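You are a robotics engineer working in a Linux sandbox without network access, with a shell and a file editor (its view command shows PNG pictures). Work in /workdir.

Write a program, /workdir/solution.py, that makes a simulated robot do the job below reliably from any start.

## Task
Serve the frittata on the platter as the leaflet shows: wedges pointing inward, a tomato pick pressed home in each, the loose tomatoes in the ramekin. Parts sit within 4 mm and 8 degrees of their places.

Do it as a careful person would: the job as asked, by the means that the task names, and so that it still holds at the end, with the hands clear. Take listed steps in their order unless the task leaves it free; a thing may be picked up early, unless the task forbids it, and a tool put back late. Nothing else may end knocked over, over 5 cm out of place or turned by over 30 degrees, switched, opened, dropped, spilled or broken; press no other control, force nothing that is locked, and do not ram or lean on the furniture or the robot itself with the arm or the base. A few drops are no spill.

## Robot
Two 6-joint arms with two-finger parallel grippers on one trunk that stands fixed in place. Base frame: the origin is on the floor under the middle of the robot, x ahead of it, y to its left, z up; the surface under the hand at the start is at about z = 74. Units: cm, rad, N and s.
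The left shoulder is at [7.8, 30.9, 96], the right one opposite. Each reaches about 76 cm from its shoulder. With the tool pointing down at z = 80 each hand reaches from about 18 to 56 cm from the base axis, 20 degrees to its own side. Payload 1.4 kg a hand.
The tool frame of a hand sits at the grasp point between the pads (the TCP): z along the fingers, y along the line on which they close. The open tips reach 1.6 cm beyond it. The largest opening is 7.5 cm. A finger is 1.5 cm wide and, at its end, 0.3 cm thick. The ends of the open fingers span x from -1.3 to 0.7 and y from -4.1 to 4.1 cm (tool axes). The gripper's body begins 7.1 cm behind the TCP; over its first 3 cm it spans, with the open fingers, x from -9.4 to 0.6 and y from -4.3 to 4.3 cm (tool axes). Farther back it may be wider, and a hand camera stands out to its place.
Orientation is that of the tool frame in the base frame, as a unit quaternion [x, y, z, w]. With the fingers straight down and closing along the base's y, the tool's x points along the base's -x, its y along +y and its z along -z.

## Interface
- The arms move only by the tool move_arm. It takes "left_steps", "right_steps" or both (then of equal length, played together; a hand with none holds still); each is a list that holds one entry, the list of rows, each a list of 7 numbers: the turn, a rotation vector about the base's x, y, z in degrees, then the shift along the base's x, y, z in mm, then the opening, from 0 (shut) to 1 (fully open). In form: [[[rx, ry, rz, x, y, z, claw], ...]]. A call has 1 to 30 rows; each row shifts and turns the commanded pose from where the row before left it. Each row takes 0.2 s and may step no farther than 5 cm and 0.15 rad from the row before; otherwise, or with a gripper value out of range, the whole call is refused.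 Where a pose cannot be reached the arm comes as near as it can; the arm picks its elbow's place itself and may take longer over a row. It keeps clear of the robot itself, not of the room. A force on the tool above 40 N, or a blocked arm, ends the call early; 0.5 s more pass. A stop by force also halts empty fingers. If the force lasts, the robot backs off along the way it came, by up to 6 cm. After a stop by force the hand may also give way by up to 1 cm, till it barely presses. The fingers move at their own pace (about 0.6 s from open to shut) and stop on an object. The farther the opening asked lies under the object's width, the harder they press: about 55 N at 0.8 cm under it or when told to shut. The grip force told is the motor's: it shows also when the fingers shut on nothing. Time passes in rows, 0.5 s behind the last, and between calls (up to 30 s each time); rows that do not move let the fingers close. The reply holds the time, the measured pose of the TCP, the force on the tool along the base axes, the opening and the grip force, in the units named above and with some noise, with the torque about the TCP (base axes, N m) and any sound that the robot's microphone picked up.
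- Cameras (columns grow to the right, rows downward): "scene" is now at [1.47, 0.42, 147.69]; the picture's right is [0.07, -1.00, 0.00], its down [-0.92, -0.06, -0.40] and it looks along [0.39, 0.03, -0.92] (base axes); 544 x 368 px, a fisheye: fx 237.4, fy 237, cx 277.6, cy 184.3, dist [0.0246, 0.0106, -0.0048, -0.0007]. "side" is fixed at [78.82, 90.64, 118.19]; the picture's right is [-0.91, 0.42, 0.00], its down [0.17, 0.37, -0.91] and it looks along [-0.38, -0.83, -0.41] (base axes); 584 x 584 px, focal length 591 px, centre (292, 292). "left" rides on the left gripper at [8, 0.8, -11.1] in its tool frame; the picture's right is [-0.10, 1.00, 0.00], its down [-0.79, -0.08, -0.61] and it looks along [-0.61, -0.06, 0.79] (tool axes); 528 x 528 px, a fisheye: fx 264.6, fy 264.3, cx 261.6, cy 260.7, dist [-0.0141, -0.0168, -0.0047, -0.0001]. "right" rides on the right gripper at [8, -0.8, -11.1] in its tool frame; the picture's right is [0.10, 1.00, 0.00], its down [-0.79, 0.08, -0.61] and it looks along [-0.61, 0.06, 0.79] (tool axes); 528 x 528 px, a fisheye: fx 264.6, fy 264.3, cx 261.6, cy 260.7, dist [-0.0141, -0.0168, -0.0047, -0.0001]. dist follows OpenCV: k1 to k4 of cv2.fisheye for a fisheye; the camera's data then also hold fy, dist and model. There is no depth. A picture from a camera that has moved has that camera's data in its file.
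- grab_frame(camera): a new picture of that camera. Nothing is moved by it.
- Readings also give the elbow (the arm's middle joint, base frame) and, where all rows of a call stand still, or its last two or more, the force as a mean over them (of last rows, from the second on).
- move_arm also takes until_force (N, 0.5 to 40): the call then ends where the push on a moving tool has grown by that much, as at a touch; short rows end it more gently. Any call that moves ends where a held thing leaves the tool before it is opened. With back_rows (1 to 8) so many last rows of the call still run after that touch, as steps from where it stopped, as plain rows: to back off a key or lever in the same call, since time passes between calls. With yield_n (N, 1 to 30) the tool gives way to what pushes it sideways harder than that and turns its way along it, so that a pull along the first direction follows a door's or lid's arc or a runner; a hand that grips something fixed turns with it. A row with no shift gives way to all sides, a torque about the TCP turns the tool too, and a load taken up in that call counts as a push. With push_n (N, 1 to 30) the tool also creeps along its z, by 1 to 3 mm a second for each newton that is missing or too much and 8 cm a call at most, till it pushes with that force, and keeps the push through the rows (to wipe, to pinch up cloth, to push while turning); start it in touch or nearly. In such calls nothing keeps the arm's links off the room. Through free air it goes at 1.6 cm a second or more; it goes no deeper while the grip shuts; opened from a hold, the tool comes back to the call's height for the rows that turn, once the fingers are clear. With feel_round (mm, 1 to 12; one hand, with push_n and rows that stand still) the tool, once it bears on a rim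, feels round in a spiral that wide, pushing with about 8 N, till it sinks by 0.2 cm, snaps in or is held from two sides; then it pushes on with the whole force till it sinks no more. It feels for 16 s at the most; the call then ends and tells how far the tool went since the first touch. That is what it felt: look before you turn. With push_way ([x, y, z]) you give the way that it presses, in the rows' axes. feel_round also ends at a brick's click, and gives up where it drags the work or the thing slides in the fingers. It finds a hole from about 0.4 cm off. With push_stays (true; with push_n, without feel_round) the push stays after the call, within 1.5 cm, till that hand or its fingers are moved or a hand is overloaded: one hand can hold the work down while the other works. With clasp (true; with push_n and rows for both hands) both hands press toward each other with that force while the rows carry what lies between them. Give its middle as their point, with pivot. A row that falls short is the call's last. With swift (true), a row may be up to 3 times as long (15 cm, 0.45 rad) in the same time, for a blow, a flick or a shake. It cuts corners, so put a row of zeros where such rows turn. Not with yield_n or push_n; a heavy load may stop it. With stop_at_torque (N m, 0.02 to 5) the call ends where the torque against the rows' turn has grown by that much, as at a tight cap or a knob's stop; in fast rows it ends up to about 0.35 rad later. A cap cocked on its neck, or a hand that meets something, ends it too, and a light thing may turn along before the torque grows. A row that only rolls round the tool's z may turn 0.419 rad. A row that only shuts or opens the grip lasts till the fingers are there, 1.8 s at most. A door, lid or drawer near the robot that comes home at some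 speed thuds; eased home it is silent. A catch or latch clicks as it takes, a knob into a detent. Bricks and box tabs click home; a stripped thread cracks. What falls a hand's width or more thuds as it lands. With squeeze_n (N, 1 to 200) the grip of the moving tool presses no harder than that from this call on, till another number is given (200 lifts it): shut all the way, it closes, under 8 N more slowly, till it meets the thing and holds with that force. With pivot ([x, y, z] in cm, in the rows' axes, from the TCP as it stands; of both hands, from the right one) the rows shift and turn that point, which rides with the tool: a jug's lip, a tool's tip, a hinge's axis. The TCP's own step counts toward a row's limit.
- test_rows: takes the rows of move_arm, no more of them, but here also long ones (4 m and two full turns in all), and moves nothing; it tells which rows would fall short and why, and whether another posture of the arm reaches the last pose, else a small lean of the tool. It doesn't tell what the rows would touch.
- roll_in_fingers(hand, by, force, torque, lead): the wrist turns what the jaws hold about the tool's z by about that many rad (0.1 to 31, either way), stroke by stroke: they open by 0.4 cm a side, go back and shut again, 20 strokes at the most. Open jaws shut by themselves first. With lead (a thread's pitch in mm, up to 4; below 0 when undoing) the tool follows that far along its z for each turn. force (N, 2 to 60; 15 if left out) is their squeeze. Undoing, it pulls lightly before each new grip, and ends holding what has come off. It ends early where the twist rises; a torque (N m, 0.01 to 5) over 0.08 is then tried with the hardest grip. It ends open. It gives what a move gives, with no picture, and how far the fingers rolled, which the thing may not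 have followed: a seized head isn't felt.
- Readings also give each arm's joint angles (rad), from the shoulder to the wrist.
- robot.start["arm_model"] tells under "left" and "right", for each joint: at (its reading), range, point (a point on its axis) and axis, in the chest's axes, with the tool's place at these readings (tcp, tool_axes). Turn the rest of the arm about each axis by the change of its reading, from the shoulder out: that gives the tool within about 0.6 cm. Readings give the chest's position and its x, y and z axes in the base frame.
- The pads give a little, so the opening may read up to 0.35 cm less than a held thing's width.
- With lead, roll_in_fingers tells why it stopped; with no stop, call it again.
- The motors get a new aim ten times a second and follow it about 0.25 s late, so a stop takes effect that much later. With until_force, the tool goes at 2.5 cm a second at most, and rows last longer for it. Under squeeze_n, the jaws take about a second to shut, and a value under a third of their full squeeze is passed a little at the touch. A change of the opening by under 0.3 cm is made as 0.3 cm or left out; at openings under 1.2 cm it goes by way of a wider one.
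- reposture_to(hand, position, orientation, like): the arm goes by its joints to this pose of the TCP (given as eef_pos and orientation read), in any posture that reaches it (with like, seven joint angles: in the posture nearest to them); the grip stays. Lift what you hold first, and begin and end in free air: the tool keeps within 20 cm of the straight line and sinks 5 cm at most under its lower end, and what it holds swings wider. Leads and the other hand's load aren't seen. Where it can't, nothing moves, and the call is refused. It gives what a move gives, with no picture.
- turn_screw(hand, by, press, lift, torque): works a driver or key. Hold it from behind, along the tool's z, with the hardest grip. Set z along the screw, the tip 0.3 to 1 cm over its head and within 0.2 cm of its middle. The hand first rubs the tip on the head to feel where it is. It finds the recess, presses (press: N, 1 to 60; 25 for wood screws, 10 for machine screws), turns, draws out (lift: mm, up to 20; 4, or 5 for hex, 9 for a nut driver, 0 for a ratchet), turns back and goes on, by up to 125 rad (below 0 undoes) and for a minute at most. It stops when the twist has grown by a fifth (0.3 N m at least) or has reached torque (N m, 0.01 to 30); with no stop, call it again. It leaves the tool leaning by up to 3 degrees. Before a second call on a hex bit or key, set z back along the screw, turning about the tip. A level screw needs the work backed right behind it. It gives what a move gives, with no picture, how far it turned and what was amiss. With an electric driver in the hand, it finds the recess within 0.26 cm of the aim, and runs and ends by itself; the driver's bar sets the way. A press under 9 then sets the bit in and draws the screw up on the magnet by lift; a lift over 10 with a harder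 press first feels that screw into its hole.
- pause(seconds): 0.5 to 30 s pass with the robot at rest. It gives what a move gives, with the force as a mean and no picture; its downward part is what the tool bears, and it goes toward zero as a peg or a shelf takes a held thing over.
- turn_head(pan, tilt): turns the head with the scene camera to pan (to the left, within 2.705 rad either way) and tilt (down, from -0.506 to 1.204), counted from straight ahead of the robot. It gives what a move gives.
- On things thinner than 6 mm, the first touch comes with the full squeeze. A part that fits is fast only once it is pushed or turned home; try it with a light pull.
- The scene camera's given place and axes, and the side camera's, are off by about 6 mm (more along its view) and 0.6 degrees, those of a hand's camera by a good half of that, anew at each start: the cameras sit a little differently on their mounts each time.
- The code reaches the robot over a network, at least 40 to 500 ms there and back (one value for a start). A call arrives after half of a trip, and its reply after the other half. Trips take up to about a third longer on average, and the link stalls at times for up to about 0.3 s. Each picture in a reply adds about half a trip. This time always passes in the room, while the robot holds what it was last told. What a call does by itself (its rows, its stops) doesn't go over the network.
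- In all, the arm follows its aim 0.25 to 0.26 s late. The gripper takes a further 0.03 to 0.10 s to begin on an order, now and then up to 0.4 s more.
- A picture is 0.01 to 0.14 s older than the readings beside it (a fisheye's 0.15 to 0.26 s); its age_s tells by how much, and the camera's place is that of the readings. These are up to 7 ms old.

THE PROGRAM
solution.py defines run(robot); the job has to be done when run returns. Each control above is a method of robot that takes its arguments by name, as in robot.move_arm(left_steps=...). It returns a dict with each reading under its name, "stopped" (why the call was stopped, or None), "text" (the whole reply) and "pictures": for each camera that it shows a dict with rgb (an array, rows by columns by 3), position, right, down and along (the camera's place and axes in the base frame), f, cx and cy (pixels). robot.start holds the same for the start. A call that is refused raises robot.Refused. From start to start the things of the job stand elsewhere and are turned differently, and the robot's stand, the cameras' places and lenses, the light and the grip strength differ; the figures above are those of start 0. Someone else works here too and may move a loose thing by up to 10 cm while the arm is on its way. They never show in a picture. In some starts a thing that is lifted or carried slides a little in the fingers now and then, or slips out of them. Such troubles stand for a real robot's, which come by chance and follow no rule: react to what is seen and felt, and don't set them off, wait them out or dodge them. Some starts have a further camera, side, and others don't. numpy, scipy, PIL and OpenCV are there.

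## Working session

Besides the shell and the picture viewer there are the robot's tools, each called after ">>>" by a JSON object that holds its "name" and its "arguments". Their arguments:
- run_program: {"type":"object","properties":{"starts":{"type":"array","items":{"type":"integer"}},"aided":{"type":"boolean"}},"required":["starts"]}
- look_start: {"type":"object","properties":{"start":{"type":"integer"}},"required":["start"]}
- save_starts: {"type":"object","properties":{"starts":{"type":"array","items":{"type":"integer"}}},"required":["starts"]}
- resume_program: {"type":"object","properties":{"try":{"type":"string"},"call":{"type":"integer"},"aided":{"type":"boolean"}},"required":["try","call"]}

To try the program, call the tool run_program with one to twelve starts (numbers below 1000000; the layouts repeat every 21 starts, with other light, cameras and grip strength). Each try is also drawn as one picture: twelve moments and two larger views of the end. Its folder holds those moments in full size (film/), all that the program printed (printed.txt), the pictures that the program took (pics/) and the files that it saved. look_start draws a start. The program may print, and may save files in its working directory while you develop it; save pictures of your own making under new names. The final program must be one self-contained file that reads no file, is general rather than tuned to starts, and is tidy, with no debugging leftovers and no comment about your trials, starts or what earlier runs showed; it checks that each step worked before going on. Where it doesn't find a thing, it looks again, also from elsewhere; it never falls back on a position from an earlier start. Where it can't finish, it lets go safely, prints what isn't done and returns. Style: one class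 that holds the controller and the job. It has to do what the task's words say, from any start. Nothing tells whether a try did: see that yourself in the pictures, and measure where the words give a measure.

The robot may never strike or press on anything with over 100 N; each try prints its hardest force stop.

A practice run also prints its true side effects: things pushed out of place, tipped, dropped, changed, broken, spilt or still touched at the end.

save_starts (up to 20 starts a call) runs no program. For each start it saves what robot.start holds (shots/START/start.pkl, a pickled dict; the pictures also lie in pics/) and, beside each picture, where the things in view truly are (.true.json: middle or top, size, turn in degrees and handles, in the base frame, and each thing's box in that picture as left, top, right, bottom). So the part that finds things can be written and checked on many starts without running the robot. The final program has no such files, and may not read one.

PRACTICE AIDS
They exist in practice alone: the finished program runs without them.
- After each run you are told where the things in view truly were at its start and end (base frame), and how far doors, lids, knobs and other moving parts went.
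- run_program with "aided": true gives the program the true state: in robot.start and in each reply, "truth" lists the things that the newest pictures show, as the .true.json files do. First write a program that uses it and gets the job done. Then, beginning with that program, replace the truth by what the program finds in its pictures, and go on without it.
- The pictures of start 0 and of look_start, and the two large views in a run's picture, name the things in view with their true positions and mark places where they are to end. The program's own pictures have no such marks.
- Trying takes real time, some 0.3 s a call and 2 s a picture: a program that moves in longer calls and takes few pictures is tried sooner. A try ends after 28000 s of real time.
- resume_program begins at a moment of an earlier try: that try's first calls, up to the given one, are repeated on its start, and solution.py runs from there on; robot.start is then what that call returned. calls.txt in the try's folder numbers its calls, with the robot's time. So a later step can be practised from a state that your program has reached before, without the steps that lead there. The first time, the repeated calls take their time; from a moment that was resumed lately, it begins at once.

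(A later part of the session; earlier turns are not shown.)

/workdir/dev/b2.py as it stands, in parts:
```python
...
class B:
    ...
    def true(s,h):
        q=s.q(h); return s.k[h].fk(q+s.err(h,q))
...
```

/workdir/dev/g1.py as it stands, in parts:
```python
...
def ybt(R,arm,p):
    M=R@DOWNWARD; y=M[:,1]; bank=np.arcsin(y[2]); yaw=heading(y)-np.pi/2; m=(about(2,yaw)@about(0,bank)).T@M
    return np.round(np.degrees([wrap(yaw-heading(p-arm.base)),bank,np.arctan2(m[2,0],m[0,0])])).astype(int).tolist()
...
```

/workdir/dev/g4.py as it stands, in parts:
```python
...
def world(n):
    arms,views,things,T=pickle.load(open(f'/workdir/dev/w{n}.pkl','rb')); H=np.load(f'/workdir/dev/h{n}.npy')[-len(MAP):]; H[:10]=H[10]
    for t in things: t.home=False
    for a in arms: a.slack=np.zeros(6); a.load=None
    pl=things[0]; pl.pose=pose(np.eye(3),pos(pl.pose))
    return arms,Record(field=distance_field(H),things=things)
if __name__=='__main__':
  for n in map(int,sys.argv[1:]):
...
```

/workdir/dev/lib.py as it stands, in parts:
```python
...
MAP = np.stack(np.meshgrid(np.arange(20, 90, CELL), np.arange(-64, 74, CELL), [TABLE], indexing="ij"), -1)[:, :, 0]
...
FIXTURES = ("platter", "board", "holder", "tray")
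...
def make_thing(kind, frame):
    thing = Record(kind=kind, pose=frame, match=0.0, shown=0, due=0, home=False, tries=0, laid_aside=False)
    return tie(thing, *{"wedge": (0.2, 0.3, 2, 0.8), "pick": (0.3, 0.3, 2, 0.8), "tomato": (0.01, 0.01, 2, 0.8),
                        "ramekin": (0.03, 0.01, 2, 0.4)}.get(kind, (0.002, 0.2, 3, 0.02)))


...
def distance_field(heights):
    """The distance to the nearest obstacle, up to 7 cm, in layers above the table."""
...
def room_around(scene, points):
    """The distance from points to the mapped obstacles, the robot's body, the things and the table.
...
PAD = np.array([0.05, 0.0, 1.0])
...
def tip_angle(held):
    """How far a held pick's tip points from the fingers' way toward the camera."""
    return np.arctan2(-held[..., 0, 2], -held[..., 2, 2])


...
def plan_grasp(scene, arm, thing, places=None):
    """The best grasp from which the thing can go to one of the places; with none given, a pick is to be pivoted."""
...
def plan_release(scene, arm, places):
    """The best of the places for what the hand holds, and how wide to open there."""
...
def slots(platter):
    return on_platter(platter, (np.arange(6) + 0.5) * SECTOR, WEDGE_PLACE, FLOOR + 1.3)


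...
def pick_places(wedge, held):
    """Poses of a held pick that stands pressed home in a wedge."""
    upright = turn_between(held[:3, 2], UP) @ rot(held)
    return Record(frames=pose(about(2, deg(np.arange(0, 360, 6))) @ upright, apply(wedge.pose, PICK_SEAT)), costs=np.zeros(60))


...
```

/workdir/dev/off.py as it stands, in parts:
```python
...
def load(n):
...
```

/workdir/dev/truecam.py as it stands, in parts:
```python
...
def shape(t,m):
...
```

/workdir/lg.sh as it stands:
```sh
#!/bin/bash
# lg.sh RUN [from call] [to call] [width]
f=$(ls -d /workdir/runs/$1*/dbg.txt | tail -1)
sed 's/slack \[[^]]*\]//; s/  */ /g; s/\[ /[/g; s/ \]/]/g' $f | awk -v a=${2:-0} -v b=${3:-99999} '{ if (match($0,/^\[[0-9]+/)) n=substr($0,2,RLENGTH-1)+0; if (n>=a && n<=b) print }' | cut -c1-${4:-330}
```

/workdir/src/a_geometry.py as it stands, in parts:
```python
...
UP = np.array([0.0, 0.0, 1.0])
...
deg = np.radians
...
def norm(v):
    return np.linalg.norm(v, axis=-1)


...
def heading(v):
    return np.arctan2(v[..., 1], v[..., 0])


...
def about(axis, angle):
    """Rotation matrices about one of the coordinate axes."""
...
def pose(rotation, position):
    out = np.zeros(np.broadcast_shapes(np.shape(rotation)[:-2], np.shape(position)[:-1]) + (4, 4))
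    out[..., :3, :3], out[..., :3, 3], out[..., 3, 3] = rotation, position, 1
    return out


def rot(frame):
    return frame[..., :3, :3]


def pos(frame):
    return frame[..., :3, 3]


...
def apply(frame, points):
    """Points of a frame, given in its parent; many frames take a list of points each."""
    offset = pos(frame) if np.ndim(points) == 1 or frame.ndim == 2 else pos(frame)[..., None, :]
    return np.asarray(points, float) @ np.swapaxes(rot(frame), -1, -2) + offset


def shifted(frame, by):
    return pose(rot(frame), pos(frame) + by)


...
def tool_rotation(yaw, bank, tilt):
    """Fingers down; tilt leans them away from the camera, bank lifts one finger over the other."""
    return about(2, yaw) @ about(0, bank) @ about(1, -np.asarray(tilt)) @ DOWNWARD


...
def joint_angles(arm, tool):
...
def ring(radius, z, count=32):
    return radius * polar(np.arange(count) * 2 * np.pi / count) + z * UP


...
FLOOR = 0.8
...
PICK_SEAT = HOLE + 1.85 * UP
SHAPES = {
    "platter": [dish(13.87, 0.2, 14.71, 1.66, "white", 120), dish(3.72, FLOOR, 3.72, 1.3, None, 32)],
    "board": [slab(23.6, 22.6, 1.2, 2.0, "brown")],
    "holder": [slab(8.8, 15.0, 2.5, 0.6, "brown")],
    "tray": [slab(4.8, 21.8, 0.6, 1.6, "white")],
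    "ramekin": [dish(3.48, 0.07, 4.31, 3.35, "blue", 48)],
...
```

View /workdir/runs/025_start8/film.png

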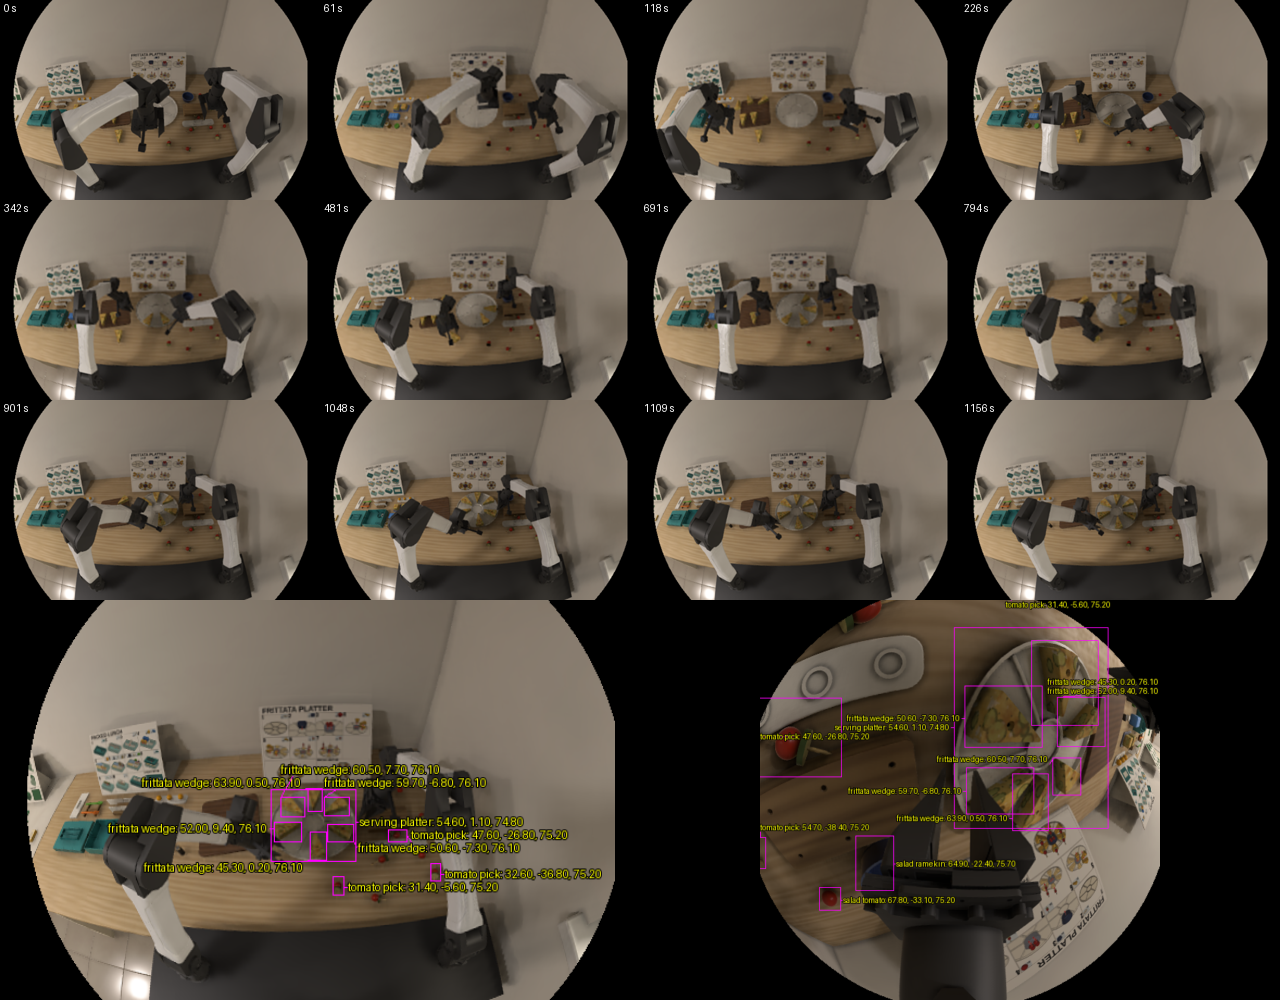

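```bash
cd /workdir/dev; cat g1.py | head -8; cat > r1.py <<'E'
from g4 import *
arms,scene=world(0); L,R=arms
free=distance_field(np.zeros(MAP.shape[:2]))
def setup(x,y,th):
    pl=make_thing('platter',pose(about(2,deg(th)),[x,y,74.])); ram=make_thing('ramekin',shifted(pl.pose,FLOOR*UP))
    W=[make_thing('wedge',f) for f in slots(pl)]
    return pl,ram,W
def wcost(arm,pl,ram,W,k):
    g=plan_grasp(Record(things=[pl,ram,*W],field=free),arm,W[k]); 
    return (g.cost,ybt(rot(g.tool),arm,pos(g.tool))[2]) if g else (99,0)
def pcost(arm,pl,ram,W,k,b=30):
    P=[make_thing('pick',w.pose@pose(np.eye(3),PICK_SEAT)) for w in W]
    arm.held=pose(about(1,deg(b))@np.diag([1,-1,-1.]),PAD); arm.gap=2.2
    assert abs(tip_angle(arm.held)-deg(b))<.01
    f=pick_places(W[k],arm.held); arm.reading=joint_angles(arm,pose(tool_rotation(heading(pos(W[k].pose)-arm.base),0.,deg(30)),pos(W[k].pose)))
    r=plan_release(Record(things=[pl,ram,*W,*P[:k],*P[k+1:]],field=free),arm,f); return r.cost if r else 99
if __name__=='__main__':
  for y in (1,-9,6):
    for x in (56.5,52,50,48,46,44):
        pl,ram,W=setup(x,y,0)
        print(x,y,' '.join('[%d wL%4.1f/%d wR%4.1f/%d pL%4.1f pR%4.1f]'%(30+60*k,*wcost(L,pl,ram,W,k),*wcost(R,pl,ram,W,k),pcost(L,pl,ram,W,k),pcost(R,pl,ram,W,k)) for k in range(6)).replace('99.0/0','  -').replace('99.0','  -'),flush=True)
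E
python r1.py
```

```text
from off import *
def world(n):
    arms,views,things,T=pickle.load(open(f'/workdir/dev/w{n}.pkl','rb')); H=np.load(f'/workdir/dev/h{n}.npy')[-len(MAP):]
    return arms,Record(field=distance_field(H),things=things)
def ybt(R,arm,p):
    M=R@DOWNWARD; y=M[:,1]; bank=np.arcsin(y[2]); yaw=heading(y)-np.pi/2; m=(about(2,yaw)@about(0,bank)).T@M
    return np.round(np.degrees([wrap(yaw-heading(p-arm.base)),bank,np.arctan2(m[2,0],m[0,0])])).astype(int).tolist()
if __name__=='__main__':
56.5 1 [30 wL 3.4/42 wR  - pL  - pR  -] [90 wL 1.6/15 wR 4.1/50 pL 0.1 pR  -] [150 wL 0.5/7 wR 2.3/23 pL 0.2 pR 0.1] [210 wL 1.6/15 wR 0.7/15 pL 0.1 pR 0.2] [270 wL 3.3/42 wR 2.1/23 pL  - pR 0.1] [330 wL 5.4/50 wR 4.1/50 pL  - pR  -]
52 1 [30 wL 1.3/42 wR 2.1/42 pL  - pR  -] [90 wL 0.7/7 wR 1.8/42 pL 0.2 pR  -] [150 wL 0.2/0 wR 1.3/7 pL 0.2 pR 0.2] [210 wL 0.8/15 wR 0.4/7 pL 0.2 pR 0.2] [270 wL 1.3/42 wR 1.0/23 pL  - pR 0.2] [330 wL 1.2/42 wR 1.9/42 pL  - pR  -]
50 1 [30 wL 1.1/42 wR 1.1/42 pL 0.4 pR  -] [90 wL 0.4/7 wR 1.3/42 pL 0.2 pR  -] [150 wL 0.2/0 wR 1.0/15 pL 0.2 pR 0.2] [210 wL 0.4/7 wR 0.2/0 pL 0.2 pR 0.2] [270 wL 1.0/42 wR 0.5/7 pL 0.7 pR 0.2] [330 wL 0.8/42 wR 1.3/42 pL  - pR 0.9]
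48 1 [30 wL 0.6/38 wR 0.8/42 pL 0.2 pR  -] [90 wL 0.2/0 wR 0.9/42 pL 0.2 pR 0.8] [150 wL 0.2/0 wR 0.5/7 pL 0.2 pR 0.2] [210 wL 0.2/0 wR 0.2/0 pL 0.2 pR 0.2] [270 wL 0.6/38 wR 0.3/0 pL 0.2 pR 0.2] [330 wL 0.5/38 wR 1.1/42 pL  - pR 0.2]
46 1 [30 wL 0.5/38 wR 0.5/38 pL 0.2 pR  -] [90 wL 0.2/0 wR 0.5/38 pL 0.2 pR 0.3] [150 wL 0.2/0 wR 0.2/0 pL 0.2 pR 0.2] [210 wL 0.2/0 wR 0.2/0 pL 0.2 pR 0.2] [270 wL 0.5/38 wR 0.2/0 pL 0.2 pR 0.2] [330 wL 0.5/38 wR 0.6/38 pL 1.5 pR 0.2]
44 1 [30 wL 0.5/38 wR 0.5/38 pL 0.2 pR 1.3] [90 wL 0.2/0 wR 0.5/38 pL 0.2 pR 0.2] [150 wL 0.2/0 wR 0.2/0 pL 0.2 pR 0.2] [210 wL 0.2/0 wR 0.2/0 pL 0.2 pR 0.2] [270 wL 0.5/38 wR 0.2/0 pL 0.2 pR 0.2] [330 wL 0.5/38 wR 0.5/38 pL 0.4 pR 0.2]
56.5 -9 [30 wL  - wR 1.5/42 pL  - pR  -] [90 wL 3.2/34 wR 1.6/42 pL 0.3 pR  -] [150 wL 1.0/23 wR 0.7/7 pL 0.1 pR 0.2] [210 wL 6.6/46 wR 0.3/0 pL  - pR 0.2] [270 wL  - wR 1.2/0 pL  - pR 0.2] [330 wL  - wR 1.5/42 pL  - pR  -]
52 -9 [30 wL 4.5/50 wR 0.5/38 pL  - pR  -] [90 wL 1.7/15 wR 0.6/38 pL 0.1 pR 0.2] [150 wL 0.7/15 wR 0.2/0 pL 0.2 pR 0.2] [210 wL 4.1/34 wR 0.2/0 pL 0.2 pR 0.2] [270 wL 4.3/50 wR 0.2/0 pL  - pR 0.2] [330 wL  - wR 0.6/38 pL  - pR 0.2]
50 -9 [30 wL 3.6/42 wR 0.5/38 pL  - pR 1.1] [90 wL 1.2/23 wR 0.5/38 pL 0.1 pR 0.2] [150 wL 0.7/15 wR 0.2/0 pL 0.2 pR 0.2] [210 wL 3.3/22 wR 0.2/0 pL 0.2 pR 0.2] [270 wL 3.9/50 wR 0.2/0 pL  - pR 0.2] [330 wL 4.7/50 wR 0.5/38 pL  - pR 0.2]
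48 -9 [30 wL 2.6/42 wR 0.5/38 pL  - pR 0.3] [90 wL 0.9/15 wR 0.5/38 pL 0.2 pR 0.2] [150 wL 0.4/7 wR 0.2/0 pL 0.2 pR 0.2] [210 wL 2.2/15 wR 0.2/0 pL 0.2 pR 0.2] [270 wL 2.9/42 wR 0.2/0 pL  - pR 0.2] [330 wL 4.0/50 wR 0.5/38 pL  - pR 0.2]
46 -9 [30 wL 2.0/42 wR 0.5/38 pL 1.1 pR 0.2] [90 wL 0.6/7 wR 0.5/38 pL 0.2 pR 0.2] [150 wL 0.4/7 wR 0.2/0 pL 0.2 pR 0.2] [210 wL 1.6/8 wR 0.2/0 pL 0.2 pR 0.2] [270 wL 1.8/42 wR 0.2/0 pL  - pR 0.2] [330 wL 2.1/42 wR 0.5/38 pL  - pR 0.2]
44 -9 [30 wL 1.4/42 wR 0.5/38 pL 0.3 pR 0.2] [90 wL 0.4/7 wR 0.5/38 pL 0.2 pR 0.2] [150 wL 0.2/0 wR 0.2/0 pL 0.2 pR 0.2] [210 wL 1.2/0 wR 0.2/0 pL 0.2 pR 0.2] [270 wL 1.3/42 wR 0.2/0 pL  - pR 0.2] [330 wL 1.2/42 wR 0.5/38 pL  - pR 0.2]
56.5 6 [30 wL 1.9/42 wR  - pL  - pR  -] [90 wL 1.4/7 wR 6.5/50 pL 0.2 pR  -] [150 wL 0.4/7 wR 4.5/34 pL 0.2 pR 0.5] [210 wL 0.9/15 wR 0.9/23 pL 0.2 pR 0.1] [270 wL 2.0/42 wR 2.8/30 pL  - pR 0.1] [330 wL 2.3/42 wR 6.3/50 pL  - pR  -]
52 6 [30 wL 0.8/38 wR 5.2/50 pL 0.4 pR  -] [90 wL 0.3/0 wR 3.9/50 pL 0.2 pR  -] [150 wL 0.2/0 wR 2.7/23 pL 0.2 pR 0.1] [210 wL 0.2/0 wR 0.7/7 pL 0.2 pR 0.2] [270 wL 0.8/38 wR 1.5/15 pL 0.2 pR 0.1] [330 wL 0.6/38 wR 3.8/42 pL  - pR  -]
50 6 [30 wL 0.5/38 wR 4.0/50 pL 0.2 pR  -] [90 wL 0.2/0 wR 2.8/42 pL 0.2 pR  -] [150 wL 0.2/0 wR 1.8/15 pL 0.2 pR 0.2] [210 wL 0.2/0 wR 0.4/7 pL 0.2 pR 0.2] [270 wL 0.5/38 wR 1.0/23 pL 0.2 pR 0.1] [330 wL 0.5/38 wR 2.7/42 pL  - pR  -]
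48 6 [30 wL 0.5/38 wR 1.9/42 pL 0.2 pR  -] [90 wL 0.2/0 wR 1.7/42 pL 0.2 pR  -] [150 wL 0.2/0 wR 1.4/7 pL 0.2 pR 0.2] [210 wL 0.2/0 wR 0.4/7 pL 0.2 pR 0.2] [270 wL 0.5/38 wR 0.7/15 pL 0.2 pR 0.2] [330 wL 0.5/38 wR 1.9/42 pL 0.6 pR  -]
46 6 [30 wL 0.5/38 wR 1.1/42 pL 0.2 pR  -] [90 wL 0.2/0 wR 1.3/42 pL 0.2 pR  -] [150 wL 0.2/0 wR 1.1/0 pL 0.2 pR 0.2] [210 wL 0.2/0 wR 0.2/0 pL 0.2 pR 0.2] [270 wL 0.5/38 wR 0.4/7 pL 0.2 pR 0.2] [330 wL 0.5/38 wR 1.3/42 pL 0.2 pR 0.4]
44 6 [30 wL 0.5/38 wR 0.8/42 pL 0.2 pR  -] [90 wL 0.2/0 wR 0.9/42 pL 0.2 pR  -] [150 wL 0.2/0 wR 0.9/7 pL 0.2 pR 0.2] [210 wL 0.2/0 wR 0.2/0 pL 0.2 pR 0.2] [270 wL 0.5/38 wR 0.2/0 pL 0.2 pR 0.2] [330 wL 0.5/38 wR 1.2/42 pL 0.2 pR 0.2]
```

```bash
cd /workdir/dev; cat > r2.py <<'E'
from r1 import *
def pc(arm,pl,ram,W,k,b):
    far=[j for j in range(6) if norm(pos(W[j].pose)-arm.base)>norm(pos(W[k].pose)-arm.base)]
    P=[make_thing('pick',W[j].pose@pose(np.eye(3),PICK_SEAT)) for j in far]
    arm.held=pose(about(1,deg(b))@np.diag([1,-1,-1.]),PAD); arm.gap=2.2
    f=pick_places(W[k],arm.held); arm.reading=joint_angles(arm,pose(tool_rotation(heading(pos(W[k].pose)-arm.base),0.,deg(b)),pos(W[k].pose)))
    r=plan_release(Record(things=[pl,ram,*W,*P],field=free),arm,f); return r.cost if r else 99
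for y in (1,-4,6):
    for x in (52,50,48,46,44):
        pl,ram,W=setup(x,y,0)
        print(x,y,' '.join('[%d %s]'%(30+60*k,' '.join('%4.1f'%pc(R,pl,ram,W,k,b) for b in (30,40,47,54))) for k in range(6)).replace('99.0','   -'),flush=True)
ims=[]
for n in range(20):
    arms,scene=world(n); pl=scene.things[0]; fix=Record(field=scene.field,things=[t for t in scene.things if t.kind in FIXTURES[1:]]); out=[]
    for x in (50,48,46,44,42):
        ok=[]
        for dy in np.arange(-10,11,1):
            c=np.linspace(pos(pl.pose),[x,pl.pose[1,3]+dy,74],8)
            if room_around(fix,c[:,None]+ring(14.7,1,60))[2:].min()>.8: ok.append(dy)
        c=np.linspace(pos(pl.pose),[x,pl.pose[1,3],74],8)
        z=''.join(t.kind[0] for t in scene.things if t.kind not in FIXTURES and norm((np.vstack([apply(t.pose,p.points) for p in SHAPES[t.kind]])[:,None]-c)[...,:2]).min()<16)
        out.append('%d:%s %s'%(x,(ok[0],ok[-1]) if ok else None,z))
    print(n,'%.0f'%pl.pose[1,3],' | '.join(out).replace('np.int64',''))
E
python r2.py
```

```text
52 1 [30    -    -  0.7  0.2] [90    -  0.3  0.2  0.1] [150  0.2  0.2  0.2  0.2] [210  0.2  0.2  0.2  0.2] [270  0.2  0.2  0.2  0.2] [330    -  0.2  0.2  0.1]
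50 1 [30    -    -  0.2  0.2] [90    -  0.2  0.2  0.1] [150  0.2  0.2  0.2  0.2] [210  0.2  0.2  0.2  0.2] [270  0.2  0.2  0.2  0.2] [330  0.9  0.2  0.2  0.2]
48 1 [30    -  0.5  0.2  0.2] [90  0.8  0.2  0.2  0.2] [150  0.2  0.2  0.2  0.2] [210  0.2  0.2  0.2  0.3] [270  0.2  0.2  0.2  0.2] [330  0.2  0.2  0.2  0.2]
46 1 [30    -  0.2  0.2  0.2] [90  0.3  0.2  0.2  0.2] [150  0.2  0.2  0.2  0.2] [210  0.2  0.2  0.2  0.3] [270  0.2  0.2  0.2  0.2] [330  0.2  0.2  0.2  0.2]
44 1 [30  1.3  0.2  0.2  0.2] [90  0.2  0.2  0.2  0.2] [150  0.2  0.2  0.2  0.2] [210  0.2  0.2  0.3  0.3] [270  0.2  0.2  0.2  0.2] [330  0.2  0.2  0.2  0.2]
52 -4 [30    -  0.9  0.2  0.2] [90  0.7  0.2  0.2  0.2] [150  0.2  0.2  0.2  0.2] [210  0.2  0.2  0.2  0.2] [270  0.2  0.2  0.2  0.2] [330  0.8  0.2  0.2  0.2]
50 -4 [30    -  0.2  0.2  0.2] [90  0.2  0.2  0.2  0.2] [150  0.2  0.2  0.2  0.2] [210  0.2  0.2  0.2  0.3] [270  0.2  0.2  0.2  0.2] [330  0.2  0.2  0.2  0.2]
48 -4 [30    -  0.2  0.2  0.2] [90  0.2  0.2  0.2  0.2] [150  0.2  0.2  0.2  0.2] [210  0.2  0.2  0.3  0.3] [270  0.2  0.2  0.2  0.2] [330  0.2  0.2  0.2  0.2]
46 -4 [30  0.4  0.2  0.2  0.2] [90  0.2  0.2  0.2  0.2] [150  0.2  0.2  0.2  0.2] [210  0.2  0.2  0.3  0.3] [270  0.2  0.2  0.2  0.2] [330  0.2  0.2  0.2  0.2]
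44 -4 [30  0.2  0.2  0.2  0.2] [90  0.2  0.2  0.2  0.2] [150  0.2  0.2  0.2  0.2] [210  0.2  0.3  0.3  0.3] [270  0.2  0.2  0.2  0.3] [330  0.2  0.2  0.2  0.2]
52 6 [30    -    -    -  1.4] [90    -    -  0.4  0.1] [150  0.1  0.1  0.2  0.2] [210  0.2  0.2  0.2  0.2] [270  0.1  0.2  0.2  0.2] [330    -  0.7  0.1  0.1]
50 6 [30    -    -    -  0.3] [90    -    -  0.2  0.1] [150  0.2  0.1  0.2  0.2] [210  0.2  0.2  0.2  0.2] [270  0.1  0.2  0.2  0.2] [330    -  0.2  0.1  0.1]
48 6 [30    -    -  0.5  0.2] [90    -  0.4  0.2  0.1] [150  0.2  0.2  0.2  0.2] [210  0.2  0.2  0.2  0.2] [270  0.2  0.2  0.2  0.2] [330    -  0.2  0.2  0.2]
46 6 [30    -    -  0.2  0.2] [90    -  0.2  0.2  0.2] [150  0.2  0.2  0.2  0.2] [210  0.2  0.2  0.2  0.2] [270  0.2  0.2  0.2  0.2] [330  0.4  0.2  0.2  0.2]
44 6 [30    -  0.4  0.2  0.2] [90    -  0.2  0.2  0.2] [150  0.2  0.2  0.2  0.2] [210  0.2  0.2  0.2  0.2] [270  0.2  0.2  0.2  0.2] [330  0.2  0.2  0.2  0.2]
0 1 50:((-2), (2)) p | 48:((-1), (2)) wtp | 46:((-1), (2)) wtp | 44:((-1), (2)) wtp | 42:((-1), (2)) wtp
1 -4 50:((-2), (2)) p | 48:((-1), (2)) p | 46:((-1), (2)) tp | 44:((-1), (3)) tp | 42:((-1), (3)) tp
2 -9 50:((-2), (2)) wt | 48:((-1), (2)) wtp | 46:((-1), (2)) wtp | 44:((-1), (2)) wtp | 42:((-1), (2)) wtp
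3 -9 50:((-2), (1)) wp | 48:((-1), (1)) wtp | 46:((-1), (1)) wtp | 44:((-1), (1)) wtp | 42:((-1), (1)) wtp
4 -8 50:((-2), (2)) p | 48:((-1), (2)) p | 46:((-1), (2)) p | 44:((-1), (2)) p | 42:((-1), (2)) p
5 1 50:((-2), (2)) pp | 48:((-1), (2)) pp | 46:((-1), (2)) pp | 44:((-1), (2)) pp | 42:((-1), (2)) ppp
6 -4 50:((-2), (2)) t | 48:((-1), (2)) tt | 46:((-1), (2)) tt | 44:((-1), (2)) ttw | 42:((-1), (2)) ttw
7 2 50:((-3), (2)) wp | 48:((-2), (2)) wp | 46:((-2), (2)) wp | 44:((-2), (2)) wp | 42:((-2), (3)) wp
8 1 50:((-2), (2))  | 48:((-1), (2)) p | 46:((-1), (2)) p | 44:((-1), (2)) p | 42:((-1), (3)) p
9 2 50:((-3), (1)) wt | 48:((-3), (1)) wt | 46:((-2), (1)) wwt | 44:((-2), (1)) wwt | 42:((-2), (1)) wwt
10 1 50:((-2), (3)) pww | 48:((-1), (3)) pww | 46:((-1), (3)) pww | 44:((-1), (3)) ppww | 42:((-1), (4)) ppww
11 6 50:((-2), (1)) w | 48:((-1), (1)) w | 46:((-1), (1)) ww | 44:((-1), (1)) ww | 42:((-1), (1)) ww
12 -4 50:((-2), (4)) wp | 48:((-1), (5)) wp | 46:((-1), (5)) wpp | 44:((-1), (5)) wpp | 42:((-1), (6)) wpp
13 1 50:((-2), (2)) pp | 48:((-1), (2)) pp | 46:((-1), (2)) pp | 44:((-1), (2)) pp | 42:((-1), (2)) pp
14 -4 50:((-3), (2))  | 48:((-3), (2))  | 46:((-3), (2))  | 44:((-4), (2)) t | 42:((-5), (2)) t
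15 1 50:((-2), (1)) wtp | 48:((-1), (1)) wttp | 46:((-1), (2)) wttp | 44:((-1), (2)) wttp | 42:((-1), (2)) wttp
16 -4 50:((-2), (1))  | 48:((-2), (0)) w | 46:((-2), (0)) w | 44:((-2), (1)) w | 42:((-2), (1)) wp
17 1 50:((-2), (2)) tp | 48:((-1), (2)) tp | 46:((-1), (2)) wtp | 44:((-1), (2)) wtp | 42:((-1), (2)) wtpp
18 1 50:((-2), (2)) p | 48:((-1), (2)) p | 46:((-1), (2)) p | 44:((-1), (2)) p | 42:((-1), (2)) tp
19 7 50:((-2), (1)) wp | 48:((-1), (1)) wp | 46:((-1), (1)) wp | 44:((-1), (1)) wpp | 42:((-1), (2)) wpp
```

```bash
cd /workdir; ./lg.sh 025_start8 48 115 420 | grep -v "release\|STEP"; cat dev/o1.py
```

```text
[48 122s] found {'platter': 1, 'board': 1, 'holder': 1, 'tray': 1, 'ramekin': 1, 'tomato': 4, 'wedge': 6, 'pick': 6} [56.63 1.31 74.02] -0.1
[48 122s] TAKE left wedge [66.43 37.36 76.45] gap 5.9 cost 2.5 ybt [28. -0. 38.] at [-0.06 0. 0.3]
[50 154s] obs l | wedge [66.45 37.5 76.49] -152.9 d[-0.03 0.06 -0.46 0.01 0.14 0.04] m0.87/104 true [66.2, 37.0, 76.5] -152.0/0
[51 157s] settle l 1 [-0.12 -0.07 -0.17]
[52 160s] settle l 1 [0.01 -0.09 -0.06]
[54 163s] fingers 0.0 [(3.28, 4.6)]
[55 163s] obs l | wedge [66.38 37.68 76.5] -152.6 d[-0.03 0.05 0.29 -0.07 0.18 0.01] m0.90/96 true [66.1, 37.1, 76.5] -152.0/0
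[56 166s] SET_DOWN
[58 172s] obs l | platter [56.65 1.27 74.] -0.1 d[-0.06 -0.13 -0.01 0.02 -0.04 -0.02] m0.90/110 true [56.5, 1.0, 74.8] -90.0/0 | HELD [0.42 0.1 1.18] d[-0.41 -0.02 -0.19 -0. 0.01 0.02] m0.96/95 b38 true [48.3, 5.9, 80.0] 150.0/1
[60 175s] obs l | platter [56.65 1.23 74.] -0.1 d[0. 0. 0.03 0.01 -0.04 0.] m0.83/110 true [56.5, 1.0, 74.8] -90.0/0 | HELD [0.4 0.09 1.18] d[0.3 -0.15 -0.08 -0.01 -0. -0.01] m0.94/95 b38 true [48.4, 5.8, 77.5] 150.0/0
[62 181s] settle l 2 [0.03 -0.08 0.12]
[63 184s] settle l 0 [-0.04 -0.1 -0.07]
[64 185s] fingers 5.1 [(5.08, 0.1)]
[66 187s] obs l | platter [56.64 1.23 74.] -0.1 d[-0. -0.01 0. -0.01 -0. 0.] m0.87/117 true [56.5, 1.0, 74.8] -90.0/0 | wedge [48.67 5.9 76.09] 149.4 d[0.19 0.21 -0.33 -0.17 0.02 0.02] m0.95/104 true [48.6, 5.6, 76.1] 150.0/0
[66 187s] TURNX 59.99999999999999 236 0 [101, -158]
[70 203s] obs l | platter [56.59 1.35 74.] -0.1 d[-0.01 -0.04 0. -0.05 0.12 -0.] m0.91/116 true [56.5, 1.0, 74.8] -90.0/0
[72 209s] settle l 2 [0.06 -0.09 0.15]
[74 214s] settle l 2 [0.03 -0.03 -0.15]
[76 216s] obs r | platter [56.54 1.35 74.] -0.5 d[0.02 0.01 -0.38 -0.05 0. 0.] m0.80/100 true [56.5, 1.0, 74.8] -90.0/0
[77 220s] settle r 1 [-0.01 -0.09 -0.09]
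[78 222s] settle r 1 [0.06 -0.04 -0.05]
[80 226s] fingers 0.0 [(0.24, 31.8), (0.24, 31.5)]
[81 226s] TR pinched [56.5, 1.0, 74.8] -90.0 0 [(2, 150, [0.1, -0.0], 0)] [(0.24, [0.0, 1.3, -0.6]), (0.24, [0.7, 1.1, 0.0])]
[90 280s] TR turned [56.6, 0.8, 74.8] -32.0 0 [(2, 208, [0.0, -0.1], 0)] [(0.24, [0.6, 0.1, -0.4]), (0.24, [-7.0, -0.9, -1.7])]
[90 280s] pinches [56.56 1.08 74.] 57.0 [(0.24, [0.6, 0.1, -0.4]), (0.24, [-7.0, -0.9, -1.7])]
[92 282s] fingers 2.0 [(2.0, 0.0), (2.0, 0.0)]
[95 288s] TR done [56.6, 0.8, 74.8] -32.0 0 [(2, 208, [0.0, -0.1], 0)] [(2.0, [1.1, -0.7, -0.8]), (2.04, [-8.3, 0.4, -1.2])]
[96 288s] obs l | platter [56.74 1.19 74.] 57.7 d[0.09 0.18 0.7 0.17 0.11 -0.] m0.76/115 true [56.6, 0.8, 74.8] -32.0/0
[97 288s] obs l | wedge [48.41 -3.24 76.11] -152.7 d[-0.09 -0.21 0.08 -0.13 -0.17 -0.] m0.85/104 true [48.5, -3.4, 76.1] -152.0/0
[97 288s] TAKE left wedge [62.24 46.01 75.72] gap 5.9 cost 3.6 ybt [10. -14. 31.] at [-0.06 -0. 0.3]
[99 295s] obs l | wedge [62.09 46.13 75.79] -172.6 d[0.32 0.13 -0.46 -0.15 0.12 0.08] m0.98/104 true [61.9, 45.6, 75.7] -172.0/23
[100 299s] settle l 1 [-0.02 0.06 0.02]
[101 301s] settle l 1 [-0.07 0.05 -0.11]
[103 305s] fingers 0.0 [(3.28, 6.6)]
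[104 305s] obs l | wedge [62.26 46.01 75.87] -170.9 d[-1.49 -2.42 1.88 0.17 -0.12 0.08] m0.97/95 true [62.0, 45.4, 75.9] -171.0/24
[105 308s] SET_DOWN
[107 314s] obs l | platter [56.64 1.11 74.] 57.8 d[-0.1 -0.15 0.05 -0.09 -0.08 0.] m0.88/107 true [56.6, 0.8, 74.8] -32.0/0 | HELD [0.26 -0.04 1.27] d[0.45 0.22 -0.3 -0.03 0.01 0.03] m0.91/97 b36 true [48.6, 5.8, 80.2] 148.0/1
[109 318s] obs l | platter [56.63 1.03 74.] 57.8 d[0.01 0.01 0. -0.02 -0.08 0.] m0.82/102 true [56.6, 0.8, 74.8] -32.0/0 | HELD [0.26 -0.04 1.27] d[-0.48 0.05 0.23 -0. 0. -0.] m0.98/96 b36 true [48.5, 5.9, 77.4] 148.0/1
[110 321s] settle l 1 [0.05 -0.05 -0.03]
[112 326s] settle l 1 [0.14 0.01 -0.08]
[113 327s] fingers 5.1 [(5.04, 0.2)]
[115 330s] obs l | platter [56.6 0.97 74.] 57.8 d[-0. -0. -0. -0.02 -0.06 0.] m0.87/113 true [56.6, 0.8, 74.8] -32.0/0 | wedge [48.67 5.87 76.08] 147.5 d[0.01 -0.02 -0.28 -0.13 0. -0.] m0.99/104 true [48.6, 5.7, 76.1] 148.0/0
[115 330s] TURNX 59.99999999999999 236 0 [102, -133]
from off import *
def obs(run,n):
    state,name,pic,truth=pickle.load(open(glob.glob(f'/workdir/runs/{run}*/obs/{n:04d}.pkl')[-1],'rb'))
    arms=state['arms']; i=HANDS.index(name); return state,arms[i],make_view(pic,arms[i],arms[1-i]),truth
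if __name__=='__main__':
    vs=[]
    for n in (58,60,68,91,101,109,131,140,159,161,167):
        st,arm,v,_=obs('015',n); pl=[t for t in st['things'] if t.kind=='platter']; pl[0].pose=pose(np.eye(3),[56.5,.55,74]); tie(pl[0],1e-4,1e-4,1e-3,1e-3); adjust([v],pl,(3,1.5,1),arms=[arm]); vs.append(v)
    ims=[]
    for z in (0.2,0.4,0.6,0.8,1.0,1.2):
        P=np.stack(np.meshgrid(np.arange(57,42,-.03),np.arange(8,-7,-.03),[TABLE+z],indexing='ij'),-1)[:,:,0]; S=0;W=1e-9
        for v in vs:
            px,seen=in_sight(v,P); c=sample(v.rgb,px); seen&=c[...,0]>c[...,2]; S=S+seen[...,None]*c; W=W+seen[...,None]
        ims.append(np.clip((S/W)[...,::-1]*2.2-170,0,255).astype(np.uint8))
    sheet(ims,3,'/workdir/v/a.png',w=500,labels=[.2,.4,.6,.8,1,1.2])
```

```bash
cd /workdir; rm -rf src_bak2; cp -r src src_bak2; grep -n "SHAPES\[" src/*.py | cut -c1-170; python - <<'E'
import json,glob,collections
c=collections.Counter()
for i in range(20):
    seen=[]
    for f in glob.glob(f'/workdir/shots/{i}/pics/*.true.json'):
        for t in json.load(open(f))['things']:
            k=(t['name'],tuple(t['centre']))
            if k not in seen:
                seen.append(k)
                if ('wedge' in t['name'] and t['tilt']>3) or ('pick' in t['name'] and abs(t['tilt']-105)>6) or ('ramekin' in t['name'] and t['tilt']>2): print(i,t['name'][-5:],t['centre'],t['yaw'],t['tilt'])
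E
```

```text
src/a_geometry.py:395:                   else (local @ part.planes[:, :3].T + part.planes[:, 3]).max(1) for part in SHAPES[thing.kind]], 0)
src/a_geometry.py:399:    return [(part, thing.pose) for thing in things for part in SHAPES[thing.kind]]
src/b_views.py:163:    eye, own = apply(inverse(thing.pose), pos(view.eye)), [part for part in SHAPES[thing.kind] if part.tint]
src/b_wfind.py:77:    part = SHAPES[kind][0]
src/b_wfind.py:113:    green = shares(views, slices, "green", [*blockers, (SHAPES["tomato"][0], frames[0])]).mean(-1)
src/b_wfind.py:133:    layers = {level: shares(views, MAP + level * UP, SHAPES[kind][0].tint).astype(np.float32) for level in levels}
src/b_wfind.py:159:    middle = apply(frame, [SHAPES[kind][0].middle])
src/b_wfind.py:160:    size, round_thing = SHAPES[kind][0].size, kind in ("tomato", "pick")
src/b_wfind.py:168:    part = SHAPES[thing.kind][0]
src/c_room.py:71:        span = max(norm(part.middle) + part.size for part in SHAPES[thing.kind]) + 4
src/d_plan.py:165:        faces = SHAPES["wedge"][0].planes[:, :3] @ rot(thing.pose).T
src/d_plan.py:183:    points = np.vstack([part.points for part in SHAPES[thing.kind]])
src/d_plan.py:288:        return apply(arm.held, np.vstack([part.points[::1 + len(part.points) // 20] for part in SHAPES[arm.load.kind]]))
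src/d_plan.py:333:    points = np.vstack([apply(thing.pose, part.points) for part in SHAPES[thing.kind]])
src/f_look.py:81:            norm(pos(thing.pose) - pos(view.tool)) < 14 + 1.5 * SHAPES[thing.kind][0].size for view in views)]
1 wedge [59.8, 39.7, 76.2] 131.0 12
1 wedge [71.8, 33.3, 76.1] 3.0 10
1  pick [42.4, -21.3, 75.8] 165.0 76
3 wedge [64.6, 26.6, 76.4] 8.0 15
3  pick [38.9, -12.7, 75.5] -174.0 83
4 wedge [39.2, 29.2, 76.1] 4.0 10
4  pick [39.5, -40.2, 75.2] -140.0 94
5  pick [53.0, -14.1, 76.5] -85.0 50
6 wedge [68.3, 35.8, 76.0] -150.0 10
6  pick [45.7, -31.4, 75.8] -65.0 73
7 wedge [60.4, 45.3, 76.1] 95.0 11
7 wedge [68.9, 34.7, 75.7] 103.0 19
7  pick [47.7, -27.5, 75.2] -30.0 94
8 wedge [61.9, 45.6, 75.7] -172.0 24
8  pick [47.6, -26.8, 75.2] -47.0 94
9 wedge [41.8, 33.2, 76.5] -146.0 16
9 wedge [53.2, 47.4, 76.3] 18.0 13
9 wedge [65.3, 40.0, 76.7] 25.0 19
10 wedge [68.4, 40.1, 76.3] 29.0 14
10  pick [47.5, -21.6, 75.2] -47.0 94
11  pick [48.6, -18.9, 75.2] -9.0 95
12 wedge [72.8, 27.1, 75.7] -132.0 21
12 wedge [63.9, 38.7, 76.1] -131.0 13
12 wedge [67.5, 18.4, 76.7] -1.0 20
12  pick [46.2, -40.6, 75.8] 38.0 96
12  pick [47.4, -29.4, 75.2] -113.0 95
13 wedge [54.8, 44.7, 76.0] -68.0 9
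14 wedge [38.8, 37.8, 75.4] 21.0 90
14 wedge [39.4, 19.0, 75.7] -73.0 21
14 wedge [68.5, 14.2, 75.7] -149.0 20
14  pick [43.6, -29.5, 75.8] 71.0 96
15 wedge [59.0, 44.6, 75.9] -63.0 9
15 wedge [70.9, 37.3, 76.3] -67.0 15
15  pick [49.9, -13.5, 75.6] 45.0 82
15  pick [39.3, -24.8, 75.2] -166.0 94
16 wedge [54.3, 39.8, 75.4] -151.0 90
16 wedge [68.2, 25.8, 76.5] -73.0 21
16  pick [43.2, -46.2, 75.2] 79.0 95
17  pick [47.7, -33.3, 75.2] 62.0 94
17  pick [45.9, -27.5, 75.8] -87.0 96
17  pick [39.0, -19.6, 75.2] 157.0 94
19 wedge [54.9, 53.0, 75.6] -150.0 17
```

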